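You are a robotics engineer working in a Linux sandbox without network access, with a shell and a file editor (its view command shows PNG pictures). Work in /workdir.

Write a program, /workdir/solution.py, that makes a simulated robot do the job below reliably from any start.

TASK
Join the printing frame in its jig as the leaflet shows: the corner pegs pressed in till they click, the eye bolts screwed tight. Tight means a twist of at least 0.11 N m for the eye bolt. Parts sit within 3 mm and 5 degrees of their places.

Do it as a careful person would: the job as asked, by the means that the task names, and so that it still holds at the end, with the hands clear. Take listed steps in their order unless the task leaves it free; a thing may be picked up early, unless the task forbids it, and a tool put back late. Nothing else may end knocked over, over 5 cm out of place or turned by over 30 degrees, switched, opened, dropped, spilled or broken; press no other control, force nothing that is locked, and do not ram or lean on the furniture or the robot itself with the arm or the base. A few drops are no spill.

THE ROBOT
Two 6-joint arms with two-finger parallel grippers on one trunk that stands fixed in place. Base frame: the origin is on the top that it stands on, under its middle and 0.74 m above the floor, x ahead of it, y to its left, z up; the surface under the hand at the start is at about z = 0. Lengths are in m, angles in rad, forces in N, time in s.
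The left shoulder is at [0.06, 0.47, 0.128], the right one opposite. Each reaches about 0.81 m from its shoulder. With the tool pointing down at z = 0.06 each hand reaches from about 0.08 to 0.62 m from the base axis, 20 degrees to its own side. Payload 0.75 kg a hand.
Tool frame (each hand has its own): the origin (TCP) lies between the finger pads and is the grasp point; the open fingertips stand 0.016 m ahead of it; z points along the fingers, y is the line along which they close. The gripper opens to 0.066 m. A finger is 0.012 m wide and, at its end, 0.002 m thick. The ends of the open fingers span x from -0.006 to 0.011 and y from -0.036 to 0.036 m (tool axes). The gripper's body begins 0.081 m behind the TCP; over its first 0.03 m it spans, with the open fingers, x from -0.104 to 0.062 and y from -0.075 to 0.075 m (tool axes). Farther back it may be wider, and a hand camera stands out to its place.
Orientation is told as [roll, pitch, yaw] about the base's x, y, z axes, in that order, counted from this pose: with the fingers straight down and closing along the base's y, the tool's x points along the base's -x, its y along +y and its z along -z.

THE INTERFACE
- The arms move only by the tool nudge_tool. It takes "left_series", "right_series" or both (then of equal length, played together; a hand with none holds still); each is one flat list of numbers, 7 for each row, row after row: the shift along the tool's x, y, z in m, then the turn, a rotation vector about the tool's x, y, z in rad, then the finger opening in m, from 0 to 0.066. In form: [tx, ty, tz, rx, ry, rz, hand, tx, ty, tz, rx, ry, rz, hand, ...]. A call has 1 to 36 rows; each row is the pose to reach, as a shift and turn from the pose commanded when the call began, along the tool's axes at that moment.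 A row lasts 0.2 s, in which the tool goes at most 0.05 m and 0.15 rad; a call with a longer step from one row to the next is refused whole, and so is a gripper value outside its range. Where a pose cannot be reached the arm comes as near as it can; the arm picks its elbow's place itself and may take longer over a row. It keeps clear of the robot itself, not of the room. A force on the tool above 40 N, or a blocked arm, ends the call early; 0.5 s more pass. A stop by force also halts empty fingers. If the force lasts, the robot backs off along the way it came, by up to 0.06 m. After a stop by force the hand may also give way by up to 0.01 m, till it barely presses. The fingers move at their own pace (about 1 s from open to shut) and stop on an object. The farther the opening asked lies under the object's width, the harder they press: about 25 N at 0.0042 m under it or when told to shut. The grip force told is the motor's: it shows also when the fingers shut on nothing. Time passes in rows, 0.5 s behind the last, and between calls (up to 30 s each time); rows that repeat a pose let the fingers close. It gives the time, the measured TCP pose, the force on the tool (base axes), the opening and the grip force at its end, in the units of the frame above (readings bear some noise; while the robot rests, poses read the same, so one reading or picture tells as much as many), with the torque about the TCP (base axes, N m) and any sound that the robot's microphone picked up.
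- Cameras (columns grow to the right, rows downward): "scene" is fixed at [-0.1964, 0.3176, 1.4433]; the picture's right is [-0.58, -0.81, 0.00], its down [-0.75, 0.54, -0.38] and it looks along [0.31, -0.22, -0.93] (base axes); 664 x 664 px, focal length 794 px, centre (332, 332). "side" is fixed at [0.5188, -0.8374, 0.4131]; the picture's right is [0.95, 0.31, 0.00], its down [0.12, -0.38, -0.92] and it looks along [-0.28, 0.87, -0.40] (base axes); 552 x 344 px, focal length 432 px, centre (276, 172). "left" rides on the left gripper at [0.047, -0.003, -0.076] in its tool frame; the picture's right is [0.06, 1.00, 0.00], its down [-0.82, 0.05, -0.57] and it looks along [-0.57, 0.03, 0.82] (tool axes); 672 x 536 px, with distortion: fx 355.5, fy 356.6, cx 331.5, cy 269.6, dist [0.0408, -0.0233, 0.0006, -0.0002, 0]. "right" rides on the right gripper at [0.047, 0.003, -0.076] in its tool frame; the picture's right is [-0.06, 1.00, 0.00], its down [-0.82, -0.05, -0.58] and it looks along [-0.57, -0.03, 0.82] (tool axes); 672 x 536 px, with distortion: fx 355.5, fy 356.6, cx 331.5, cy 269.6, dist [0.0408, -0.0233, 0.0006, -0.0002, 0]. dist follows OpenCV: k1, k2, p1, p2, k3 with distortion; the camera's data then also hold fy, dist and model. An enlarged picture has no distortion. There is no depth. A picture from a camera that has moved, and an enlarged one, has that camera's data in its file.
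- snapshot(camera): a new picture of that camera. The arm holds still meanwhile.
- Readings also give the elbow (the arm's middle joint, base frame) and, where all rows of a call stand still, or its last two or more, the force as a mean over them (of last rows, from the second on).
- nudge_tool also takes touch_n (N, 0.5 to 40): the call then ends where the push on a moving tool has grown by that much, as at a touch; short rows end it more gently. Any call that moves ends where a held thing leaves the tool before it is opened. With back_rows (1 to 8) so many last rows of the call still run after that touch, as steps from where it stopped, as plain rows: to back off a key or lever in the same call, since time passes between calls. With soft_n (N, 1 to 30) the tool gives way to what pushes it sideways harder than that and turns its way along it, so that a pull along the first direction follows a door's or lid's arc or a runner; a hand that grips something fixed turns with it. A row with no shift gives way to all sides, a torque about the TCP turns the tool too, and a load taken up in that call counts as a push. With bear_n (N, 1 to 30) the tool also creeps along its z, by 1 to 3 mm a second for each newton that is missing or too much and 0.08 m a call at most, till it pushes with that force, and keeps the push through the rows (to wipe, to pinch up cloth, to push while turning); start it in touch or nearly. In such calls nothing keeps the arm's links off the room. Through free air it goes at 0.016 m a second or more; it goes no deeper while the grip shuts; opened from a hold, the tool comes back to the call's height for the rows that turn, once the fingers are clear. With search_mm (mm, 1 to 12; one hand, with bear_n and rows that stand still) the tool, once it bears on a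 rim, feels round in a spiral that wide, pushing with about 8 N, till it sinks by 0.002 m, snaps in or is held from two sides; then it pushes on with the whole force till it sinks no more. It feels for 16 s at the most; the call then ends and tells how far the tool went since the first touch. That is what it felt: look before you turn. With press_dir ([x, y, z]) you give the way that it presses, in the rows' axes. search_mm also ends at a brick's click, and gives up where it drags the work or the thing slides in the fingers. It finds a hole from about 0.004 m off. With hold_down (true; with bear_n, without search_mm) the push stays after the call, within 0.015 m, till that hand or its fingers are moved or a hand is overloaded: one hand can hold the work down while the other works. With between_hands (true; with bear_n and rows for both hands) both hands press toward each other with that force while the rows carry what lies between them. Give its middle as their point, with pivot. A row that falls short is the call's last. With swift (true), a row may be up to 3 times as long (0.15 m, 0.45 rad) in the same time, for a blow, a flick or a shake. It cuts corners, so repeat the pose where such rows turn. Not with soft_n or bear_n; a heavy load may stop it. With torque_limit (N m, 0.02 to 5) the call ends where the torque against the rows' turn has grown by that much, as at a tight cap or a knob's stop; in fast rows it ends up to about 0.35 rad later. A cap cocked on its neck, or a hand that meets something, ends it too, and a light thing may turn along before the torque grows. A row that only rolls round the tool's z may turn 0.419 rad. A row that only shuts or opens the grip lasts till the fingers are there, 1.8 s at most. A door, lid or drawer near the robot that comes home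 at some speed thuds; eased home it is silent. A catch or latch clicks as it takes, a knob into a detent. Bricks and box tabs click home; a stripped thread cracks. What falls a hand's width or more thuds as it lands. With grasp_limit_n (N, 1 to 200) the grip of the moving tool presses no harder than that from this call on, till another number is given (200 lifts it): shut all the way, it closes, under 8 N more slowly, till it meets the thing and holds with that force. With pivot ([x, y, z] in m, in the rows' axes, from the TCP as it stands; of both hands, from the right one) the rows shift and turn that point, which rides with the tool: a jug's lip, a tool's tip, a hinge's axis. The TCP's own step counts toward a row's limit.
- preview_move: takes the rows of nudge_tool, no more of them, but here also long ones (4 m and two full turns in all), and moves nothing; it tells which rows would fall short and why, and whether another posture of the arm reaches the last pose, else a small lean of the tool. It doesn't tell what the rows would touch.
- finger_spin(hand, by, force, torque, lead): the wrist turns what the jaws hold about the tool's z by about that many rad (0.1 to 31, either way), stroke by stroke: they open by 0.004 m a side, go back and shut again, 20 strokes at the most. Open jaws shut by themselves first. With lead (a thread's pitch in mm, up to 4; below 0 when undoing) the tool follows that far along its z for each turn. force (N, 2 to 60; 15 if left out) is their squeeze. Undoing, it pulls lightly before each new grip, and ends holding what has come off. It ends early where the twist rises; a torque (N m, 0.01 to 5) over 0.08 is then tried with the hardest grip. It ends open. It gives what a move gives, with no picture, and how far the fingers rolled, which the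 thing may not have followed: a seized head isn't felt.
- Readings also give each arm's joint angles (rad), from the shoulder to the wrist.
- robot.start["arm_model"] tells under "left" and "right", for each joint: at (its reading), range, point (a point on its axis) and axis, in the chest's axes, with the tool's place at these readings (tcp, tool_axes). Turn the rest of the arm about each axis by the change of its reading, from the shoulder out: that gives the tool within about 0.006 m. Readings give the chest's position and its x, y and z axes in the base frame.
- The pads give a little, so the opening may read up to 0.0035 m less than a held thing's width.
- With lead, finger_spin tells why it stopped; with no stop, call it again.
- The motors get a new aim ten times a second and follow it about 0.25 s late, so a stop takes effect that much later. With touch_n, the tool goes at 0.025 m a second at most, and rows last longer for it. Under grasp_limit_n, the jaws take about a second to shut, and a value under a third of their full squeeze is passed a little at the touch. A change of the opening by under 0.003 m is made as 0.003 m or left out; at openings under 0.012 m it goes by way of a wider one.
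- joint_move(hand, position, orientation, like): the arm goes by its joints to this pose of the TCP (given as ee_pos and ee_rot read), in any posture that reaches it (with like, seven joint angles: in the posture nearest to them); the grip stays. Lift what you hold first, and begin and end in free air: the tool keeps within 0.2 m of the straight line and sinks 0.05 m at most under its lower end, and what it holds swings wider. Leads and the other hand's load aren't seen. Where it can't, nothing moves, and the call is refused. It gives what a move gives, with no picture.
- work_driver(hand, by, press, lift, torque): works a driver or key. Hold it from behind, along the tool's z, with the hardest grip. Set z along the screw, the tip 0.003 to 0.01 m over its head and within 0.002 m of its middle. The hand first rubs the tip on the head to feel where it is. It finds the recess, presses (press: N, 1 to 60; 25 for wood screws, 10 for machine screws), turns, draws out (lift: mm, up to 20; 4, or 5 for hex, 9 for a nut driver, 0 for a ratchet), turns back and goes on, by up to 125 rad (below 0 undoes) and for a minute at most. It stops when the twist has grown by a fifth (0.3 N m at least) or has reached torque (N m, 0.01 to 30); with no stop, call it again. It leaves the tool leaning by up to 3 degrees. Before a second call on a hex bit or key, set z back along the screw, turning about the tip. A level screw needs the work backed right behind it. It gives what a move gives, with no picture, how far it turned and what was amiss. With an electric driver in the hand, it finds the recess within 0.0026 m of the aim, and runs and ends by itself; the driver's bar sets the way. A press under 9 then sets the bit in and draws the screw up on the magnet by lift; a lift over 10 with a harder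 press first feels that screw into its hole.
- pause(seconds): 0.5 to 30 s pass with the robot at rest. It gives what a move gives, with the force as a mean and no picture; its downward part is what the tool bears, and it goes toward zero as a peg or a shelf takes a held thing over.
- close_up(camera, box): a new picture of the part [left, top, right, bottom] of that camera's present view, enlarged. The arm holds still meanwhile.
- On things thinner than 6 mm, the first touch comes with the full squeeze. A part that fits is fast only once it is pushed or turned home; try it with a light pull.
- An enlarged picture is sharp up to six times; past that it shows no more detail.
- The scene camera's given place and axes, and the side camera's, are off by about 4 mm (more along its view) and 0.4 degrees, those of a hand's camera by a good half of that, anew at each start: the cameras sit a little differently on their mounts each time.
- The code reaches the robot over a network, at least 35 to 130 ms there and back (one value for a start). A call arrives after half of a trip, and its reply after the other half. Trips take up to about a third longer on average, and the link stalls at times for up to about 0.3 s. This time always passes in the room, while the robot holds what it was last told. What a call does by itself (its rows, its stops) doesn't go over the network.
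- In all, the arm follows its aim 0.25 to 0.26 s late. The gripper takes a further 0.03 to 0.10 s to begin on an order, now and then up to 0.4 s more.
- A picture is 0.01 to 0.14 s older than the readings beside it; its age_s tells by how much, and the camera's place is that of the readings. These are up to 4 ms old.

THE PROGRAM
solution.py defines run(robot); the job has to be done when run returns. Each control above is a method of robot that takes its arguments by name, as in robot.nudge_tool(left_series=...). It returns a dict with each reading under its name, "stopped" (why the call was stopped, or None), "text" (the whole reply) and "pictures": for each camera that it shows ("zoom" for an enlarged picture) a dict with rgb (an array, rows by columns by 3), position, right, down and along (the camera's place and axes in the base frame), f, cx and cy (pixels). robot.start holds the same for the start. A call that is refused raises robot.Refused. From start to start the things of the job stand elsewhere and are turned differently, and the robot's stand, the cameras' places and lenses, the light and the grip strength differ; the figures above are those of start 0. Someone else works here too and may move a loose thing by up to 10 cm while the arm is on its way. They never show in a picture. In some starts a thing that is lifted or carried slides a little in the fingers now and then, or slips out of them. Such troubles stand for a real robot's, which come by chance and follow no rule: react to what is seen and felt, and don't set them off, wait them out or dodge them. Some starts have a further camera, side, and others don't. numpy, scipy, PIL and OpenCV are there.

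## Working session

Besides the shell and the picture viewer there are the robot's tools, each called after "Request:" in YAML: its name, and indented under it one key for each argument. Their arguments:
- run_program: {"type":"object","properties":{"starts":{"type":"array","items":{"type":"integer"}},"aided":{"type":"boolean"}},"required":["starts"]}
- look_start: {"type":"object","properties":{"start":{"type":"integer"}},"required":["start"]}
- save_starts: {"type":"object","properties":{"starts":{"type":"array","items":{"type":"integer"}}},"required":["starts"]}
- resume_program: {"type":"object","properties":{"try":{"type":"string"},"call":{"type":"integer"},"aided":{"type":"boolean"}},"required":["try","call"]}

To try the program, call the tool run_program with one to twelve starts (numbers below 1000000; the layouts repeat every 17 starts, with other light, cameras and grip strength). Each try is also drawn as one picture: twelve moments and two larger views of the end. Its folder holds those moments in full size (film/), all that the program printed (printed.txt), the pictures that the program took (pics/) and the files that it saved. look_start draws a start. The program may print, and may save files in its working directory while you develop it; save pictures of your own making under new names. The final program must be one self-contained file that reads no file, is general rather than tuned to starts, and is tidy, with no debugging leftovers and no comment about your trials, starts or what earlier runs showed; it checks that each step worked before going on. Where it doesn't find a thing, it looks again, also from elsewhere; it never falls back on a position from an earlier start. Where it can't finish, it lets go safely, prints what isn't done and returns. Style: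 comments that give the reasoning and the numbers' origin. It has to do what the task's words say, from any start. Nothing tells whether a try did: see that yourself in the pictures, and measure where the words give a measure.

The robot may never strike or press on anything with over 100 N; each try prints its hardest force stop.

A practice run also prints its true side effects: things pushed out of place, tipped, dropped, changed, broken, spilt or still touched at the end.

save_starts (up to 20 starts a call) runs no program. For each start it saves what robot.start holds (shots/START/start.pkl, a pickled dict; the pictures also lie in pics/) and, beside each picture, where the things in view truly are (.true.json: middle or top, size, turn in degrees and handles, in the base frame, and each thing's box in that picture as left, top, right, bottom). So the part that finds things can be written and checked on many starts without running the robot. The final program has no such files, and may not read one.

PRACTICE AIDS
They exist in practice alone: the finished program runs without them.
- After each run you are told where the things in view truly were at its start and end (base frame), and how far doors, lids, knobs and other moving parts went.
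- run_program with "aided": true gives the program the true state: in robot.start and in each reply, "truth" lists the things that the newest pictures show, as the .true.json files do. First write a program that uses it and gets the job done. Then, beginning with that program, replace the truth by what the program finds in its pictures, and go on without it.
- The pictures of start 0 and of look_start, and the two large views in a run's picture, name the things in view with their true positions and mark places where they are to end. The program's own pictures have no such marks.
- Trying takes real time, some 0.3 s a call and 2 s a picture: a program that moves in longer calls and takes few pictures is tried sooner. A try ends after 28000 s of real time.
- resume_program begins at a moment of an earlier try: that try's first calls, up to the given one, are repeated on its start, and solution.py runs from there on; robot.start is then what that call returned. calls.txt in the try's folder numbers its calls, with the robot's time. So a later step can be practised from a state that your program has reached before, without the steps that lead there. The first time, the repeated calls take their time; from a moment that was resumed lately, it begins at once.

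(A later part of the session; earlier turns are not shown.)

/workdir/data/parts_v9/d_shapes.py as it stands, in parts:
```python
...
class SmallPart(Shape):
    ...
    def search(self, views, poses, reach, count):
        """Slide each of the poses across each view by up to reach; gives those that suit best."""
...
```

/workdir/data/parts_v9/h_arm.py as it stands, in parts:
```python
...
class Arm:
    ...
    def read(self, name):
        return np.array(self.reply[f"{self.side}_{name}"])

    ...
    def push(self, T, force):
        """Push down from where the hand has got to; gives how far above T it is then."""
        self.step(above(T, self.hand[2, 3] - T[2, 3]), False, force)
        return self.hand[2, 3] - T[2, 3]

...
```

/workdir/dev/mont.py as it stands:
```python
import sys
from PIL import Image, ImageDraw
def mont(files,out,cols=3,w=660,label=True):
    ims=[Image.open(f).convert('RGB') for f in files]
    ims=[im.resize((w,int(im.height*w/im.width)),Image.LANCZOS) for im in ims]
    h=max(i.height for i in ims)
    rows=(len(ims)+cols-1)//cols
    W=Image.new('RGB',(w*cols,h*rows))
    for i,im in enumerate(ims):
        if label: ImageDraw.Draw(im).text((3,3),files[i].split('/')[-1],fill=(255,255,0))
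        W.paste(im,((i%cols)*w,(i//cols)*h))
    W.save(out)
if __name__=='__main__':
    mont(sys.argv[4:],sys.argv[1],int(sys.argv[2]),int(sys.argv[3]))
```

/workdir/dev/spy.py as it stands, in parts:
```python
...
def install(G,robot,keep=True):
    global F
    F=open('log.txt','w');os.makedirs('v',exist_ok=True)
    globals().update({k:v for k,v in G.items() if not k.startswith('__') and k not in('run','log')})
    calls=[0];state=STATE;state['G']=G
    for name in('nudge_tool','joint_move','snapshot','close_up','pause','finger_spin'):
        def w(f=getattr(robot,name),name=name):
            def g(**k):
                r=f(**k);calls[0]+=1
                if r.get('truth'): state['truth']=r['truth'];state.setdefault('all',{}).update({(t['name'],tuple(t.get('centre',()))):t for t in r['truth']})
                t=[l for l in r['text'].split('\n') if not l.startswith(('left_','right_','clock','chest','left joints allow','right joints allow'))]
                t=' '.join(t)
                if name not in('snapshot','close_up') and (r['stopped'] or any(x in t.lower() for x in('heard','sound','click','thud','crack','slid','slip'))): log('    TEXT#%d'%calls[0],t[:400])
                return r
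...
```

View /workdir/runs/042_start211/film.png

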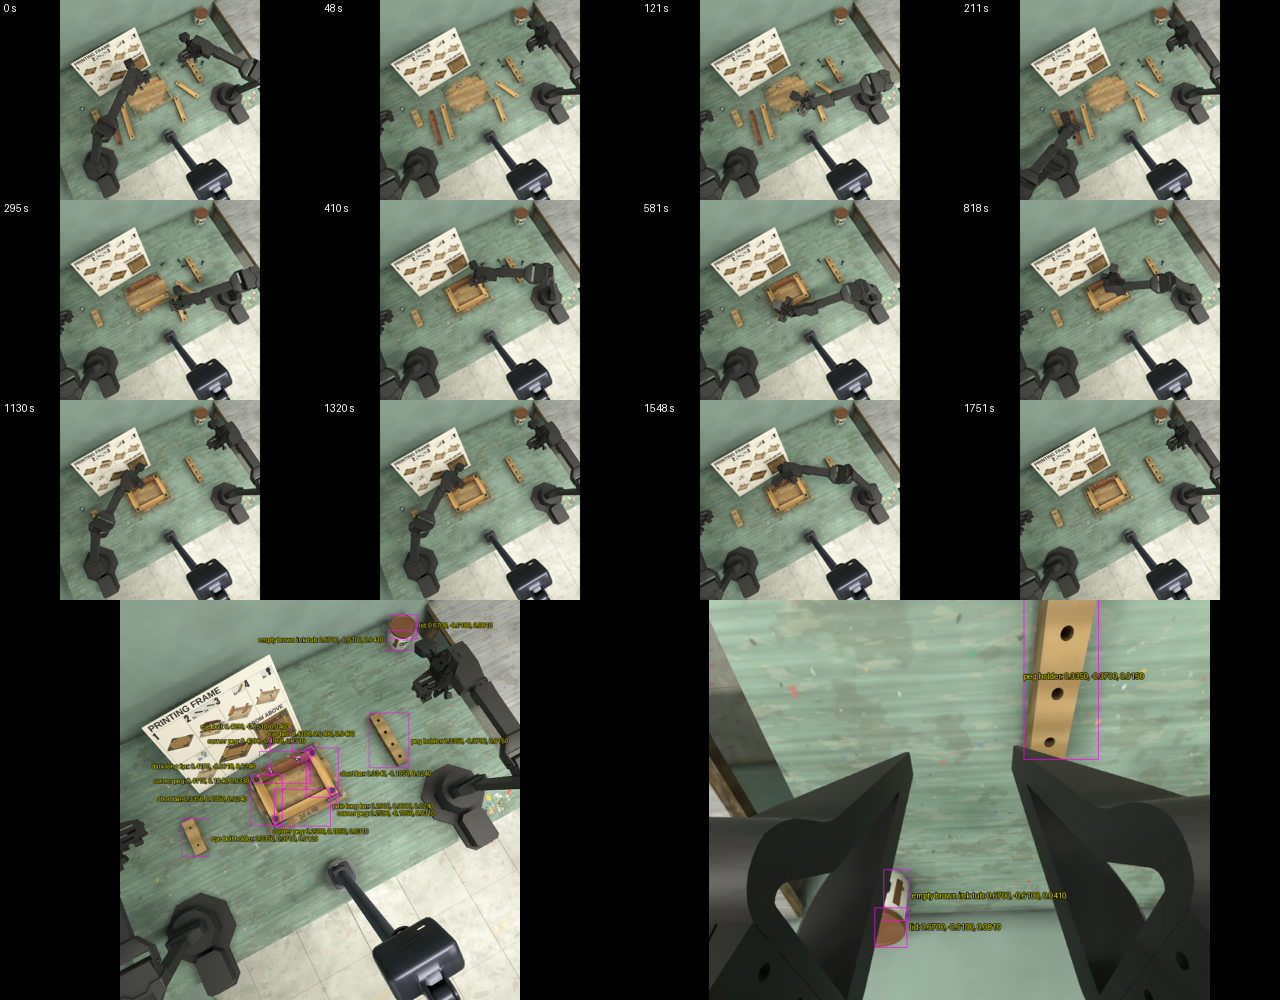

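```bash
cd /workdir; grep -n "def push" -A22 dev/parts/h_arm.py; grep -h -i "sound\|snap\|click" runs/041_start119/log.txt | cut -c1-260 | head -20
```

```text
329:    def push(self, T, force):
330-        """Push down from where the hand has got to; gives how far above T it is then."""
331-        self.step(above(T, self.hand[2, 3] - T[2, 3]), False, force)
332-        return self.hand[2, 3] - T[2, 3]
333-
334-    def feel(self, force, width):
335-        """Bear down and feel round for a hole (width in mm). That may end with the hand pushing
336-        sideways, so that it would jump on opening: it is relaxed afterwards."""
337-        down = -Z @ self.chain.tool(self.aim)[:3, :3]
338-        self.send([self.aim] * 3, bear_n=force, press_dir=down.tolist(), search_mm=width)
339-        self.rise(0)
340-
341-    def rise(self, by):
342-        """Joint moves are refused very near the robot itself; a row gets away from there."""
343-        T = above(self.hand, by)
344-        try:
345-            self.step(T, free=False)
346-        except Refusal:
347-            self.send([self.reach(T) + self.lead(self.q, 0)])
    TEXT#266 heard: snap
    TEXT#328 heard: snap
    TEXT#390 heard: snap
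    TEXT#478 heard: snap
```

```bash
cd /workdir; cat dev/spy.py dev/x_job.py; cat dev/lg; awk '$2>440 && $2<640' runs/042_start211/calls.txt | tr '\n' ';' | sed 's/ s / /g; s/nudge_tool/N/g; s/joint_move/J/g; s/snapshot/S/g; s/close_up/C/g'
```

```text
"""dev logging: spy.install(globals(), robot)"""
import sys,time,pickle,os,traceback
import numpy as np,cv2
np.set_printoptions(suppress=True,precision=1,linewidth=200)
F=None;N=[0];STATE={}
def log(*a):
    print(*a,file=F,flush=True)
def install(G,robot,keep=True):
    global F
    F=open('log.txt','w');os.makedirs('v',exist_ok=True)
    globals().update({k:v for k,v in G.items() if not k.startswith('__') and k not in('run','log')})
    calls=[0];state=STATE;state['G']=G
    for name in('nudge_tool','joint_move','snapshot','close_up','pause','finger_spin'):
        def w(f=getattr(robot,name),name=name):
            def g(**k):
                r=f(**k);calls[0]+=1
                if r.get('truth'): state['truth']=r['truth'];state.setdefault('all',{}).update({(t['name'],tuple(t.get('centre',()))):t for t in r['truth']})
                t=[l for l in r['text'].split('\n') if not l.startswith(('left_','right_','clock','chest','left joints allow','right joints allow'))]
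                t=' '.join(t)
                if name not in('snapshot','close_up') and (r['stopped'] or any(x in t.lower() for x in('heard','sound','click','thud','crack','slid','slip'))): log('    TEXT#%d'%calls[0],t[:400])
                return r
            return g
        try: setattr(robot,name,w())
        except Exception as e: log('nowrap',e)
    def wrap_(cls,name,after=None,before=None):
        if not hasattr(cls,name): return
        f=getattr(cls,name)
        def g(*a,**k):
            c=before(*a,**k) if before else None
            r=f(*a,**k)
            if after: after(r,c,*a,**k)
            return r
        setattr(cls,name,g)
    wrap_(Arm,'step',lambda r,c,s,T,free=True,push=0:log('      #%d %s'%(calls[0],'push%.0f'%push if push else 'step'),s.side[0],'z%.1f'%(T[2,3]*1e3),gap(T,s.hand)*1e3,'F',s.read('force'),'M%.0f'%(s.read('wrist_torque')[2]*100),'w%.1f'%(s.width*1e3),'' if free else '*'))
    wrap_(Arm,'learn',before=lambda s,c,n:log('    innov',s.side,gap(s.hand@s.mount,c)*1e3))
    wrap_(Arm,'grip',lambda r,c,s,o,**k:log('    #%d grip %.1f -> %.1f'%(calls[0],o*1e3,r*1e3),s.read('gripper_force'),'moved',gap(c,s.hand)*1e3),lambda s,*a,**k:s.hand)
    wrap_(Arm,'lower',lambda r,c,s,*a,**k:log('    lower left %.1f'%(r*1e3)))
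    wrap_(Arm,'travel',before=lambda s,T,*a,**k:log('    #%d travel'%calls[0],s.side,T[:3,3]*1e3,'tilt %.2f'%tilt_of(T)))
    wrap_(Lookout,'views',lambda r,c,*a,**k:state.update(views=r))
    def shot(tag,shape,T,T0,arm):
        vs=state['views'];N[0]+=1;im=np.vstack([overlay(v,shape,T,300,1.25) for v in vs])
        cv2.putText(im,'%d %s'%(N[0],tag),(3,14),0,.45,(255,255,0));cv2.imwrite('v/%03d.jpg'%N[0],im[...,::-1])
        if keep: pickle.dump(dict(tag=tag,views=[(cv2.imencode('.png',v.rgb)[1],cv2.imencode('.png',v.hidden)[1],v.focal,v.centre,v.T) for v in vs],T=T,T0=T0,H=arm.hand,w=arm.width),open('v/%03d.pkl'%N[0],'wb'))
        return N[0]
    for c in(Shape,Peg,EyeBolt): wrap_(c,'fit',lambda r,c,*a,**k:state.update(merit=r[1:],best=max(r[1],state.get('best',0)),n=state.get('n',0)+1))
    wrap_(EyeBolt,'fit_held',lambda r,c,*a,**k:state.update(merit=r[1:],n=state.get('n',0)+1))
    def examine(s,arm,t,*a,f=Handler.examine,**k):
        T0=t.T;state['n']=0
        try: return f(s,arm,t,*a,**k)
        finally: log('  examine',t.kind,gap(T0@shift(t.shape.middle),t.T@shift(t.shape.middle))*1e3,'merit %.2f/%.2f'%(t.merit,state['merit'][0]),'nv',len(t.views),'askew'*bool(t.askew),'n',state['n'],'v',shot('ex '+t.kind,t.shape,t.T,T0,arm))
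    Handler.examine=examine
    def confirm(s,arm,p,f=Job.confirm):
        t=p.thing;T0=t.T;state['best']=0
        try: return f(s,arm,p)
        finally: log('  confirm',gap(T0,t.T)*1e3,'z%.1f'%(t.T[2,3]*1e3),'merit %.2f'%state['best'],'v',shot('cf '+t.kind,t.shape,t.T,T0,arm))
    Job.confirm=confirm
    wrap_(Job,'sight_hole',lambda r,c,s,p,*a:log('  hole',gap(c,p.T)[:2]*1e3),lambda s,p,*a:p.T)
    def pre(s,arm,*a): state['n']=0;return arm.in_hand
    wrap_(Handler,'check_hold',lambda r,g,s,arm,*a:log('  in hand',gap(np.eye(4),arm.in_hand@inv(g))*1e3,'merit %.2f %.2f'%state['merit'],'n',state['n'],'v',shot('in '+arm.held.kind,arm.held.shape,arm.hand@arm.in_hand,arm.hand@g,arm)),pre)
    JF=open('joints.txt','w')
    wrap_(Arm,'step',lambda r,c,s,T,free=True,push=0:print(int(s.side=='left'),int(free),*['%.5f'%x for x in np.r_[c,s.true.solve(T),s.aim,s.q,s.chain.joints(s.read('joint angles')),s.trim.ravel(),s.read('force'),s.read('wrist_torque')]],file=JF,flush=True),lambda s,*a,**k:np.r_[s.q,s.aim])
    def truth(kind,p):
        n={'pale bar':'pale long bar','dark bar':'dark long bar','peg':'corner peg','bolt':'eye bolt'}.get(kind,kind)
        c=[t for t in state.get('truth',[]) if t['name']==n]
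        if c: t=min(c,key=lambda t:norm(np.array(t['centre'])-p));return np.array(t['centre'])*1e3,(np.array(t['centre'])-p)*1e3,t.get('yaw'),t.get('tilt')
    wrap_(Handler,'take',lambda h,c,s,t,*a:log(' took',h.arm.side,h.width,'tilts %.2f %.2f'%(tilt_of(t.T@h.grasp),tilt_of(h.goal@h.grasp)),'to',h.goal[:3,3]*1e3),lambda s,t,*a:log(' #%d TAKE'%calls[0],t.kind,t.middle*1e3,'cpu %.0f'%time.process_time()))
    for n in('seat_bar','let_go','lay_down','lay_bar','set_small','press','recount','screw','stand_up','insert','put_aside','search','coax','drag','hover'):
        wrap_(Job,n,before=lambda *a,n=n,**k:log(' #%d %s'%(calls[0],n.upper()),getattr(a[1],'name','') if len(a)>1 else ''))
    def recover(s,f=Job.recover):
        if state.pop('skip',0): return
        checkpoint(s,'recover');f(s)
        for t in s.room.things: log('    thing',t.kind,t.middle*1e3,'%.2f'%t.merit,t.mounted,truth(t.kind,t.middle))
    Job.recover=recover
    wrap_(Job,'set_small',before=lambda s,p:p.name in('far left peg','left eye bolt') and checkpoint(s,'work'))
    wrap_(Arm,'feel',lambda r,c,s,*a,**k:log('    bear',gap(c,s.hand)*1e3),lambda s,*a,**k:s.hand)
    wrap_(Arm,'send',lambda r,c,s,*a,**k:'torque_limit' in k and log('      #%d turn %.2f'%(calls[0],s.q[5]),'F',s.read('force'),'M',s.read('wrist_torque')*100,'w%.1f'%(s.width*1e3)))
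    def keep_plan(v,c,s):
        state['plans']=state.get('plans',0)+1;pickle.dump(dict(views=[(cv2.imencode('.jpg',v.rgb,[1,97])[1],cv2.imencode('.png',v.hidden)[1],v.focal,v.centre,v.T)],truth=dict(state.get('all',{}))),open('plan%d.pkl'%state['plans'],'wb'))
    wrap_(Lookout,'survey',keep_plan,lambda s:state.update(all={}))
    def sb(s,*a): Exception.__init__(s,*a);log('#%d SETBACK'%calls[0],*a,'@',' < '.join(f.name for f in traceback.extract_stack()[::-1] if f.name not in('g','sb','examine','tb'))[:70])
    Setback.__init__=sb
    for n in('recover','prepare','work','inspect'):
        def tb(s,f=getattr(Job,n)):
            try: return f(s)
            except Setback: raise
            except Exception: log('SETBACK CRASH',traceback.format_exc());raise
        setattr(Job,n,tb)
    def ins(s,f=Job.inspect):
        F0=G['fit_edges']
        def fe(sh,T0,*a,**k): r=F0(sh,T0,*a,**k);log('  final',gap(T0,r[0])[:2]*1e3,carry(inv(s.room.jig.T),r[0][:3,3])*1e3,'%.2f %.2f'%(r[1]/.6,r[2]));return r
        G['fit_edges']=fe
        try: f(s)
        finally: G['fit_edges']=F0
    Job.inspect=ins
    state['calls']=calls;state['truthof']=truth
    return state
def overlay(view,shape,T,size=400,pad=1.15,gamma=.7):
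    if hasattr(shape,'faces'): a,shape=shape.faces[shape.quarter(T)];T=T@a
    m=carry(T,shape.middle);c=view.project(m);r=shape.radius*pad*view.scale(m)
    if r>330 and shape.radius>.05: r=336;c=np.array([336,268.])
    k=size/2/r
    M=np.array([[k,0,size/2-k*c[0]],[0,k,size/2-k*c[1]]])
    im=cv2.warpAffine(view.rgb,M,(size,size),flags=cv2.INTER_CUBIC);im=(255*(im/255.)**gamma).astype('u1')
    hid=cv2.warpAffine(view.hidden,M,(size,size),flags=0)>0;im[hid,2]=np.minimum(im[hid,2].astype(int)+40,255)
    if 0: s=shape.skins[FINE];e=s[abs((unit(s[:,3:])*unit(carry(inv(T),view.eye)-s[:,:3])).sum(1))<.13][::3]
    else: e=shape.edges(carry(inv(T),view.eye))
    for u in np.clip((view.project(carry(T,e[:,:3]))-c)*k+size/2,-99,999): cv2.circle(im,(int(u[0]*16),int(u[1]*16)),14,(255,0,0),-1,cv2.LINE_AA,4)
    return im

def save(G,job,robot,name):
    class P(pickle.Pickler):
        def persistent_id(s,o):
            if o is robot: return ('robot',0)
            if isinstance(o,type) and o.__name__ in G and o.__module__==G['Arm'].__module__: return ('cls',o.__name__)
            if isinstance(o,G['Shape']): return ('shape',[k for k,v in G['SHAPES'].items() if v is o][0])
    P(open(name,'wb')).dump(job);log('CHECKPOINT',name,STATE['calls'])
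def load(G,robot,name):
    class U(pickle.Unpickler):
        def persistent_load(s,p): return robot if p[0]=='robot' else G[p[1]] if p[0]=='cls' else G['SHAPES'][p[1]]
    return U(open(name,'rb')).load()
def key(r): return r['left_ee_pos'][1]+r['right_ee_pos'][1]+r['clock']/100
def checkpoint(job,*todo):
    r=job.robot.pause(seconds=.5);save(STATE['G'],(job,todo),job.robot,'ck_%.4f.pkl'%key(r));


_run=run
def run(robot):
    import sys,traceback,glob,time;sys.path.insert(0,'/workdir/dev');import spy
    st=spy.install(globals(),robot)
    try:
        if robot.start['clock']>1:
            f=min(glob.glob('/workdir/runs/*/ck_*.pkl'),key=lambda f:abs(float(f.split('ck_')[1][:-4])-spy.key(robot.start)));print(f,spy.key(robot.start))
            job,todo=spy.load(globals(),robot,f)
            J=globals()['Job'];globals()['Job']=lambda r:job;spy.STATE['Job']=J
            if todo[0]=='work': spy.STATE['skip']=1
        _run(robot)
    except Exception as e:
        spy.log(traceback.format_exc());print('END',repr(e))
    print('calls',st['calls'],'cpu %.0f'%time.process_time())
#!/bin/bash
grep -v -e ' step ' -e innov -e ' travel ' /workdir/runs/*$1/log.txt | sed 's/  */ /g' | cut -c1-${2:-200}
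349 446.4 N;350 450.8 N;351 451.6 J;352 451.6 S;353 452.1 C;354 456.0 J;355 456.8 J;356 457.6 J;357 458.4 J;358 459.2 J;359 459.9 J;360 460.7 J;361 461.5 J;362 462.3 J;363 463.1 J;364 479.8 N;365 480.6 J;366 496.6 N;367 497.3 J;368 503.8 N;369 504.6 J;370 504.7 S;371 505.1 C;372 506.3 J;373 508.0 N;374 508.8 J;375 508.8 S;376 509.3 C;377 510.3 J;378 511.1 J;379 511.9 J;380 512.6 J;381 513.4 J;382 514.2 J;383 515.0 J;384 515.7 J;385 516.5 J;386 517.3 J;387 518.1 J;388 518.9 J;389 519.7 J;390 520.5 J;391 522.5 N;392 523.3 J;393 524.1 J;394 525.0 J;395 531.5 N;396 534.5 N;397 538.1 N;398 538.9 J;399 539.0 S;400 539.4 C;401 540.9 N;402 541.7 J;403 542.5 J;404 543.3 J;405 544.1 J;406 544.9 J;407 545.6 J;408 546.5 J;409 547.2 J;410 548.0 J;411 548.8 J;412 549.6 J;413 550.4 J;414 551.7 J;415 552.5 J;416 553.3 J;417 554.1 J;418 555.0 J;419 558.5 N;420 561.3 N;421 565.5 N;422 566.3 J;423 566.4 S;424 567.0 C;425 568.1 J;426 568.9 J;427 569.6 J;428 570.4 J;429 571.2 J;430 572.0 J;431 572.8 J;432 573.7 J;433 574.9 N;434 575.7 J;435 576.6 J;436 581.2 N;437 582.0 J;438 582.1 S;439 582.6 C;440 583.6 J;441 584.4 J;442 585.2 J;443 589.0 N;444 589.8 J;445 607.5 N;446 608.3 J;447 625.4 N;448 626.1 J;
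```

```bash
cd /workdir; cat > dev/t_press.py <<'E'
import glob,re,sys
for run in sorted(glob.glob('/workdir/runs/'+sys.argv[1]+'*')):
    try: L=open(run+'/log.txt').read().split('\n')
    except: continue
    cur=None
    for l in L:
        if ' PRESS ' in l: cur=run[-3:]+' '+l.split('PRESS')[1].strip()[:-4]+':'
        elif cur is not None:
            m=re.search(r'push(\d+) (\w) z\S+ \[([^\]]*)\] F \[([^\]]*)\]',l)
            if m: cur+=' %s(%s,%.0f)'%(m[1],m[3].split()[2],float(m[4].split()[2]))
            elif 'TEXT' in l: cur+=' <'+l.split(None,1)[1][:14].replace('heard: ','')+'>'
            elif 'COAX' in l: cur+=' COAX'
            elif 'SET_SMALL' in l or 'SETBACK' in l or 'CHECKPOINT' in l: print(cur);cur=None
E
dev/py dev/t_press.py 041
```

```text
python3.13: can't open file '/workdir/dev/dev/t_press.py': [Errno 2] No such file or directory
```

```bash
cd /workdir/dev; ./py t_press.py 041; ./py t_press.py 040
```

```text
117 far left: 12(-2.1,14) <snap> 17(-4.7,15) 17(-0.7,21)
117 near left: 12(-1.8,13) 17(-2.7,14) <snap> 21(-2.1,20) 21(-0.3,34)
117 far right: 12(-3.8,13) <snap> 17(-2.1,20)
117 near right:
118 far left: 12(-1.8,14) <snap> 17(-4.1,14) 17(-1.2,22)
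118 near left: 12(-1.7,13) 17(-2.,15) <snap> 21(-4.3,15)
118 far right: 12(-5.6,12) <snap> 12(-2.1,17)
118 near right: 12(-1.8,16) 17(-2.6,20) <snap> 21(-3.3,24)
119 far left: 12(-0.6,17) <snap> 17(-4.6,17) 17(-1.3,24)
119 near left: 12(-2.1,16) 17(-2.4,15) <snap> 21(-3.4,19)
119 far right: 12(-3.8,15) <snap> 17(-1.,22) 17(-0.,25) 17(0.,25)
119 near right: 12(-3.9,13) <snap> 12(-1.5,16)
120 far left: 12(-3.7,12) <snap> 17(-3.7,23)
120 near left: 12(-2.,13) <snap> 17(-5.5,16) 17(-0.4,21)
120 far right: 12(-2.2,16) <snap> 17(-5.,18)
120 near right: 12(-4.,14) <snap> 17(-3.,19)
121 far left: 12(-1.6,16) <snap st> 17(-5.,18)
121 near left: 12(-2.8,16) 17(-2.,20) <snap st> 21(-3.7,22)
121 far right: 12(-0.5,16) 17(-2.4,16) <snap st> 21(-3.1,21)
121 near right: 12(-0.8,17) <snap st> 17(-4.6,16) 17(-1.3,21)
122 far left: 12(-0.4,16) 17(-0.,20) 21(-3.8,21) <snap> 24(-2.1,33)
122 near left: 12(-1.1,16) 17(-1.5,18) <snap> 21(-3.7,20) 21(-0.5,23) 21(-0.2,26)
122 far right: 12(-3.7,13) <snap> 12(-1.8,18)
122 near right: 12(-2.3,16) 17(-3.7,17) <snap> 17(-1.5,20)
123 far left: 12(-0.9,16) 17(-1.3,19) <snap> 21(-4.,24) 21(-0.4,29)
123 near left: 12(-3.3,13) <snap> 17(-4.7,20)
123 far right: 12(-1.2,16) 17(-1.1,19) <snap> 21(-3.8,20) 21(-1.1,24)
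123 near right: 12(-2.9,13) <snap> 17(-2.8,19)
124 far left: 12(-1.7,13) <snap> 17(-3.5,20)
124 near left: 12(-1.5,15) 17(-2.1,18) <snap> 21(-3.8,21)
124 far right: 12(-0.8,18) 17(-1.2,22) 21(-2.6,23) <snap> 24(-1.3,29) 24(-0.1,31) 24(0.,31)
124 near right: <snap> 12(-3.5,17)
125 far left: 12(-1.7,16) <snap> 17(-5.2,20)
125 near left: 12(-1.,15) <snap> 17(-4.4,17)
125 far right: 12(-3.2,13) <snap> 17(-4.7,17)
125 near right: 12(-0.2,17) 17(-2.9,16) <snap> 21(-2.2,21)
126 far left: 12(-2.3,15) <snap> 17(-5.6,16)
126 near left: 12(-2.5,16) <snap> 17(-5.1,18)
126 far right: 12(-0.9,15) <snap> 17(-4.1,18) 17(-0.7,24)
126 near right: 12(-0.1,19) COAX <the right tool> 12(-1.2,18) 17(-4.1,17) <snap> 21(-1.8,29)
127 far left: 12(-1.7,15) <snap> 17(-6.,16)
127 near left: 12(-1.6,16) <snap> 17(-5.3,16)
127 far right: 12(-1.2,16) <snap> 17(-4.5,19)
127 near right: 12(-1.6,14) <snap> 17(-3.5,19)
128 far left: 12(-3.,14) 17(-2.3,18) <snap> 21(-4.,21)
128 near left: 12(-3.,13) <snap> 17(-4.2,18)
128 far right: 12(-1.8,15) 17(-0.8,20) <snap> 21(-5.1,23)
128 near right: 12(-2.8,12) <snap> 17(-2.8,20)
100 far left: 12(-2.1,14) <snap> 17(-5.2,14)
100 near left:
100 near left:
100 near left:
100 near left:
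100 near left:
100 near left:
100 near left:
100 near left:
100 near left:
100 near left:
100 near left:
100 near left:
102 far left: 12(-3.4,12) <snap> 17(-3.5,19)
102 near left: 12(-1.9,15) 17(-4.2,14) <snap> 17(-1.6,18)
102 far right: 12(-1.,17) 17(-0.1,22) 21(-2.3,23) <snap> 24(-2.7,32) 24(-0.1,35) 24(-0.,35)
102 near right: 12(-4.9,12) <snap> 17(-2.5,24)
104 far left: 12(-2.,16) <snap> 17(-4.8,20) 17(-0.3,21)
104 near left: 12(-0.6,18) <snap> 17(-4.5,18) 17(-1.4,23)
104 far right: 12(-1.6,14) <snap> 17(-5.4,17)
104 near right: 12(-2.1,13) <snap> 17(-3.1,19)
105 far left: 12(-1.8,17) 17(-3.8,19) <snap> 21(-2.2,26)
105 near left: 12(-1.1,17) <snap> 17(-5.4,16)
105 far right: 12(-1.3,18) 17(-3.1,19) <snap> 21(-3.,28)
105 near right: 12(-0.2,18) 17(-0.3,20) 21(-0.2,24) 24(-2.3,22) <snap> 27(-2.7,24)
106 far left: 12(-3.9,16) <snap> 17(-3.5,20) 17(-0.1,24) 17(-0.1,28)
106 near left: 12(-2.,15) <snap> 17(-5.6,17) 17(-0.5,24)
106 far right: 12(-1.7,14) <snap> 17(-3.6,18)
106 near right: 12(-1.,16) 17(-2.9,17) <snap> 21(-1.8,25)
107 far left: 12(-3.6,13) <snap> 17(-3.8,18) 17(-0.2,28)
107 near left: 12(-2.4,14) <snap> 17(-3.,19) 17(-0.1,24) 17(-0.1,29)
107 far right: 12(-4.6,13) <snap> 17(-2.6,23) 17(-0.1,26) 17(-0.,25)
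107 near right: 12(-4.2,13) <snap> 17(-1.7,21)
110 far left: 12(-5.3,13) <snap> 17(-3.,20) 17(-0.1,26) 17(0.,26)
110 near left: 12(-0.7,18) 17(-2.6,18) <snap> 21(-3.1,23) 21(-0.1,28) 21(-0.2,31)
110 far right: 12(-0.6,17) <snap> 17(-5.1,17) 17(-0.7,25)
110 near right: 12(-1.8,14) <snap> 17(-5.,16) 17(-1.,24)
111 far left: 12(-0.8,16) 17(-2.6,18) <snap> 21(-2.9,23)
111 near left: 12(-2.2,16) <snap> 17(-5.,16)
111 far right: 12(-2.,12) <snap> 17(-2.5,17) 17(-0.5,20)
111 near right: 12(-3.2,12) <snap> 17(-2.1,24)
112 far left: 12(-2.3,15) <snap> 17(-5.2,19)
112 near left: 12(-1.7,15) 17(-3.7,15) <snap> 21(-2.1,24)
112 far right: 12(-2.6,14) <snap> 17(-3.4,17) 17(-0.8,23)
112 near right: 12(0.1,20) COAX 12(-2.8,13) <snap> 17(-3.7,18)
113 far left: 12(-2.4,15) <snap> 17(-5.5,18)
113 near left: 12(-1.8,14) 17(-3.6,15) <snap> 17(-1.7,19)
113 far right: 12(-1.,16) 17(-2.3,19) <snap> 21(-2.9,29) 21(-0.,31) 21(0.,29)
113 near right: 12(-1.7,17) 17(-0.8,21) <snap> 21(-5.1,23)
115 far left: 12(-1.3,16) 17(-1.8,18) <snap> 21(-3.8,19)
115 near left: 12(-1.4,15) 17(-1.6,17) <snap> 21(-4.2,18) 21(-0.8,27)
115 far right: <snap> 12(-4.2,14)
115 near right: 12(-1.2,19) <snap> 17(-5.7,20)
116 far left: 12(-0.7,17) <snap> 17(-4.6,17)
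116 near left: 12(-1.4,14) <snap> 17(-4.,17)
116 far right: 12(-3.6,18) <snap> 17(-2.9,24)
116 near right: 12(-1.7,15) <snap> 17(-5.5,18) 17(-0.7,22)
```

```bash
cd /workdir; ls runs/042_start211/pics | grep png | tr '\n' ' ' | cut -c1-3000; cat > solution.py <<'E'
import numpy as np,cv2
def run(robot):
    print(robot.start['text'])
    for t in robot.start.get('truth',[]):
        if 'peg' in t['name'] or 'bar' in t['name']: print(t)
    for cam in('right','left'):
        r=robot.snapshot(camera=cam)
    for t in r.get('truth',[]):
        if 'peg' in t['name'] or 'bar' in t['name']: print(t)
    r=robot.close_up(camera='scene',box=[200,260,320,380])
    for t in r.get('truth',[]):
        if 'peg' in t['name'] or 'bar' in t['name']: print(t)
E
```

```text
000_left.png 000_right.png 000_scene.png 000_side.png 014_zoom.png 015_zoom.png 016_zoom.png 017_zoom.png 018_zoom.png 019_zoom.png 020_zoom.png 021_zoom.png 022_zoom.png 033_left.png 037_left.png 041_left.png 047_right.png 051_right.png 055_right.png 061_left.png 062_zoom.png 089_left.png 090_zoom.png 1000_zoom.png 1001_zoom.png 1008_left.png 1009_zoom.png 1023_left.png 1024_zoom.png 1028_left.png 1048_left.png 1049_zoom.png 1064_right.png 1065_zoom.png 1212_zoom.png 126_left.png 127_zoom.png 147_left.png 148_zoom.png 165_left.png 166_zoom.png 171_left.png 172_zoom.png 176_left.png 177_zoom.png 190_left.png 191_zoom.png 207_left.png 208_zoom.png 214_left.png 215_zoom.png 221_right.png 222_zoom.png 246_right.png 247_zoom.png 253_left.png 254_zoom.png 274_left.png 275_zoom.png 290_left.png 291_zoom.png 296_left.png 297_zoom.png 325_right.png 326_zoom.png 339_right.png 340_zoom.png 352_right.png 353_zoom.png 358_right.png 359_zoom.png 363_right.png 364_zoom.png 378_right.png 379_zoom.png 383_right.png 384_zoom.png 403_right.png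 404_zoom.png 408_right.png 409_zoom.png 433_left.png 434_zoom.png 458_right.png 459_zoom.png 474_right.png 475_zoom.png 488_right.png 489_zoom.png 493_right.png 494_zoom.png 498_right.png 499_zoom.png 520_zoom.png 521_zoom.png 522_zoom.png 523_zoom.png 524_zoom.png 525_zoom.png 526_zoom.png 527_zoom.png 528_zoom.png 535_left.png 536_zoom.png 556_left.png 557_zoom.png 577_left.png 578_zoom.png 598_right.png 599_zoom.png 616_right.png 617_zoom.png 636_right.png 637_zoom.png 654_right.png 655_zoom.png 668_right.png 669_zoom.png 688_right.png 689_zoom.png 708_left.png 709_zoom.png 719_left.png 720_zoom.png 734_zoom.png 735_zoom.png 736_zoom.png 737_zoom.png 738_zoom.png 739_zoom.png 740_zoom.png 741_zoom.png 742_zoom.png 749_left.png 750_zoom.png 764_left.png 765_zoom.png 768_left.png 790_left.png 791_zoom.png 804_left.png 805_zoom.png 966_left.png 967_zoom.png 979_left.png 980_zoom.png 993_zoom.png 994_zoom.png 995_zoom.png 996_zoom.png 997_zoom.png 998_zoom.png 999_zoom.png 
```

Request:
resume_program:
  try: "042_start211"
  call: 413
  aided: true

```text
start 211: the program ran to its end; ended at 551 s after 3 calls; force stops 0; side effects: sf peg0 is still touched; picture: runs/043_start211/film.png
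truly, at the start (base frame, m): pale long bar middle [0.225, 0.202, 0.012], turned 171.0 degrees; dark long bar middle [0.226, 0.29, 0.012], turned 170.0 degrees; short bar middle [0.134, -0.146, 0.012], turned 82.0 degrees; short bar middle [0.232, -0.254, 0.012], turned -65.0 degrees; corner peg middle [0.481, -0.197, 0.008], turned -38.0 degrees; corner peg middle [0.396, -0.324, 0.008], turned -56.0 degrees; corner peg middle [0.355, -0.452, 0.008], turned 134.0 degrees; corner peg middle [0.444, -0.312, 0.008], turned -167.0 degrees; eye bolt middle [0.411, 0.03, 0.019], turned 16.0 degrees; eye bolt middle [0.44, 0.434, 0.007], turned -57.0 degrees; peg holder middle [0.335, -0.37, 0.015], turned -90.0 degrees; frame leaflet middle [0.585, 0.102, 0.133], turned -84.0 degrees; eye bolt holder middle [0.335, 0.37, 0.012], turned -90.0 degrees
truly, at the end (base frame, m): pale long bar middle [0.259, -0.001, 0.024], turned 90.0 degrees; dark long bar middle [0.41, -0.001, 0.024], turned 90.0 degrees; short bar middle [0.334, 0.104, 0.031], turned 91.0 degrees; short bar middle [0.335, -0.106, 0.024], turned -90.0 degrees; corner peg middle [0.409, 0.105, 0.034], turned -98.0 degrees; corner peg middle [0.396, -0.324, 0.008], turned -56.0 degrees; corner peg middle [0.355, -0.452, 0.008], turned 134.0 degrees; corner peg middle [0.444, -0.312, 0.008], turned -167.0 degrees; eye bolt middle [0.404, 0.192, 0.007], turned 150.0 degrees; eye bolt middle [0.44, 0.434, 0.007], turned -57.0 degrees; frame leaflet middle [0.585, 0.102, 0.133], turned -84.0 degrees; peg holder middle [0.335, -0.37, 0.015], turned -90.0 degrees; eye bolt holder middle [0.335, 0.37, 0.012], turned -90.0 degrees; lid middle [0.67, -0.61, 0.081], turned -80.0 degrees; empty brown ink tub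 middle [0.67, -0.61, 0.041], turned -80.0 degrees
.001, 0.024], 'size': [0.24, 0.03, 0.024], 'yaw': 90.0, 'tilt': 0, 'foot_top_z': [0.012, 0.036]}
{'name': 'dark long bar', 'centre': [0.41, -0.001, 0.024], 'size': [0.24, 0.03, 0.024], 'yaw': 90.0, 'tilt': 0, 'foot_top_z': [0.012, 0.036]}
{'name': 'short bar', 'centre': [0.334, 0.104, 0.031], 'size': [0.03, 0.18, 0.024], 'yaw': 91.0, 'tilt': 5, 'foot_top_z': [0.012, 0.05]}
{'name': 'short bar', 'centre': [0.335, -0.106, 0.024], 'size': [0.03, 0.18, 0.024], 'yaw': -90.0, 'tilt': 0, 'foot_top_z': [0.012, 0.036]}
{'name': 'corner peg', 'centre': [0.409, 0.105, 0.035], 'size': [0.018, 0.018, 0.034], 'yaw': -98.0, 'tilt': 4, 'foot_top_z': [0.017, 0.052]}
{'name': 'corner peg', 'centre': [0.396, -0.324, 0.008], 'size': [0.018, 0.018, 0.034], 'yaw': -56.0, 'tilt': 79, 'foot_top_z': [-0.005, 0.021]}
{'name': 'corner peg', 'centre': [0.355, -0.452, 0.008], 'size': [0.018, 0.018, 0.034], 'yaw': 134.0, 'tilt': 79, 'foot_top_z': [-0.004, 0.02]}
{'name': 'corner peg', 'centre': [0.444, -0.312, 0.008], 'size': [0.018, 0.018, 0.034], 'yaw': -167.0, 'tilt': 79, 'foot_top_z': [-0.004, 0.02]}
{'name': 'peg holder', 'centre': [0.335, -0.37, 0.015], 'size': [0.04, 0.2, 0.03], 'yaw': -90.0, 'tilt': 0, 'foot_top_z': [0.0, 0.03]}
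{'name': 'pale long bar', 'centre': [0.259, -0.001, 0.024], 'size': [0.24, 0.03, 0.024], 'yaw': 90.0, 'tilt': 0, 'foot_top_z': [0.012, 0.036]}
{'name': 'dark long bar', 'centre': [0.41, -0.001, 0.024], 'size': [0.24, 0.03, 0.024], 'yaw': 90.0, 'tilt': 0, 'foot_top_z': [0.012, 0.036]}
{'name': 'short bar', 'centre': [0.334, 0.104, 0.031], 'size': [0.03, 0.18, 0.024], 'yaw': 91.0, 'tilt': 5, 'foot_top_z': [0.012, 0.05]}
{'name': 'short bar', 'centre': [0.335, -0.106, 0.024], 'size': [0.03, 0.18, 0.024], 'yaw': -90.0, 'tilt': 0, 'foot_top_z': [0.012, 0.036]}
{'name': 'corner peg', 'centre': [0.409, 0.105, 0.034], 'size': [0.018, 0.018, 0.034], 'yaw': -98.0, 'tilt': 4, 'foot_top_z': [0.017, 0.052]}
{'name': 'corner peg', 'centre': [0.396, -0.324, 0.008], 'size': [0.018, 0.018, 0.034], 'yaw': -56.0, 'tilt': 79, 'foot_top_z': [-0.005, 0.021]}
{'name': 'corner peg', 'centre': [0.355, -0.452, 0.008], 'size': [0.018, 0.018, 0.034], 'yaw': 134.0, 'tilt': 79, 'foot_top_z': [-0.004, 0.02]}
{'name': 'corner peg', 'centre': [0.444, -0.312, 0.008], 'size': [0.018, 0.018, 0.034], 'yaw': -167.0, 'tilt': 79, 'foot_top_z': [-0.004, 0.02]}
{'name': 'peg holder', 'centre': [0.335, -0.37, 0.015], 'size': [0.04, 0.2, 0.03], 'yaw': -90.0, 'tilt': 0, 'foot_top_z': [0.0, 0.03]}
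```

```bash
cd /workdir; cp data/solution_v9.py solution.py; head -22 runs/043_start211/printed.txt | cut -c1-200; ls runs/043_start211/pics; cd dev; ./py mont.py /tmp/a.png 2 600 ../runs/043_start211/pics/00[1-9]_{left,zoom}.png ../runs/042_start211/pics/43[34]_*.png
```

```text
clock: 550.4
left_ee_pos: [0.4156, 0.1131, 0.0669]
left_ee_rot: [0.023, 0.021, 0.036]
left_force: [4.3, -2.2, 31.1]
left_wrist_torque: [-0.04, 0.14, -0.06]
left_width: 0.0
left_gripper_force: 21.3
left_joint angles: [0.787, 0.604, 0.0, 1.218, 0.0, 1.351, 0.824]
left_elbow: [0.215, 0.3151, 0.341]
right_ee_pos: [0.3431, -0.4691, 0.2275]
right_ee_rot: [-0.002, -0.006, 0.001]
right_force: [-0.4, -0.4, -0.7]
right_wrist_torque: [0.01, 0.02, -0.01]
right_width: 0.0286
right_gripper_force: 0.1
right_joint angles: [0.003, -0.255, 0.0, 1.845, -0.002, 1.546, 0.002]
right_elbow: [0.0419, -0.47, 0.433]
chest position: [-0.0001, -0.0, 0.1278]
chest axes: [[1.0, 0.0, 0.0004], [0.0, 1.0, 0.0001], [-0.0004, -0.0001, 1.0]]
{'name': 'pale long bar', 'centre': [0.259, -0.001, 0.024], 'size': [0.24, 0.03, 0.024], 'yaw': 90.0, 'tilt': 0, 'foot_top_z': [0.012, 0.036]}
{'name': 'dark long bar', 'centre': [0.41, -0.001, 0.024], 'size': [0.24, 0.03, 0.024], 'yaw': 90.0, 'tilt': 0, 'foot_top_z': [0.012, 0.036]}
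{'name': 'short bar', 'centre': [0.334, 0.104, 0.031], 'size': [0.03, 0.18, 0.024], 'yaw': 91.0, 'tilt': 5, 'foot_top_z': [0.012, 0.05]}
449_right.json
449_right.png
450_left.json
450_left.png
451_zoom.json
451_zoom.pngTraceback (most recent call last):
  File "/workdir/dev/mont.py", line 14, in <module>
    mont(sys.argv[4:],sys.argv[1],int(sys.argv[2]),int(sys.argv[3]))
    ~~~~^^^^^^^^^^^^^^^^^^^^^^^^^^^^^^^^^^^^^^^^^^^^^^^^^^^^^^^^^^^^
  File "/workdir/dev/mont.py", line 4, in mont
    ims=[Image.open(f).convert('RGB') for f in files]
         ~~~~~~~~~~^^^
    fp = builtins.open(filename, "rb")
FileNotFoundError: [Errno 2] No such file or directory: '../runs/043_start211/pics/00[1-9]_left.png'
```

View /tmp/a.png

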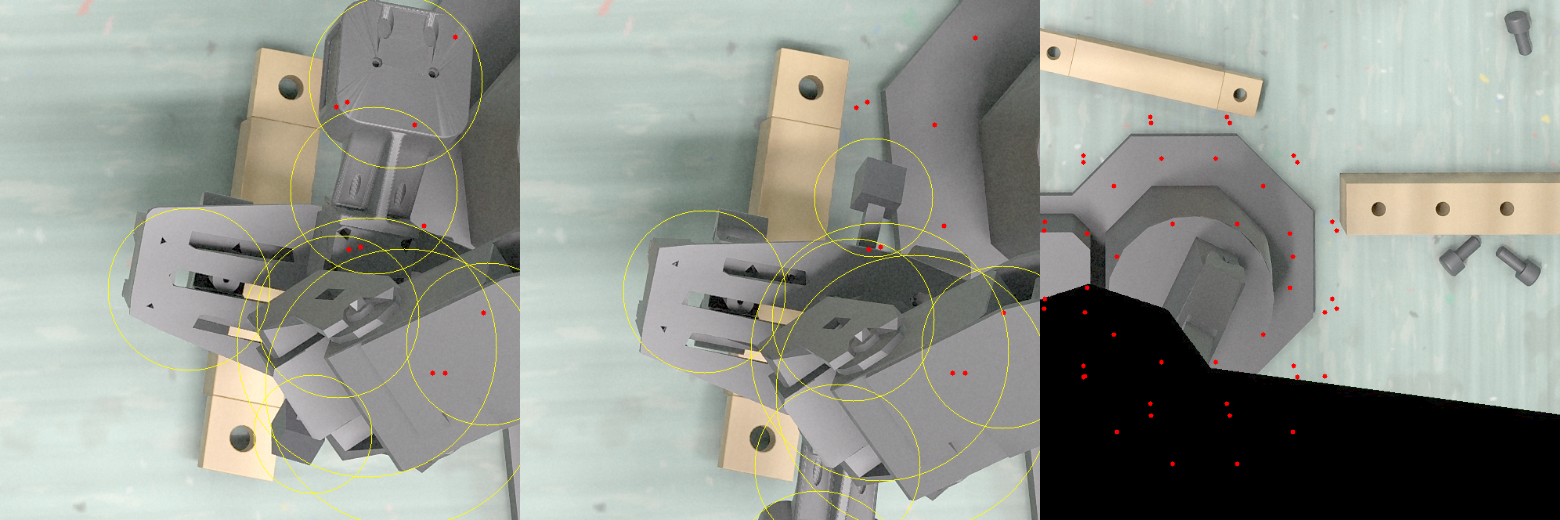

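```bash
cd /workdir/dev; ./py mont.py /tmp/a.png 2 600 ../runs/043_start211/pics/45[01]*.png ../runs/042_start211/pics/43[34]_*.png
```

```text
(no output)
```

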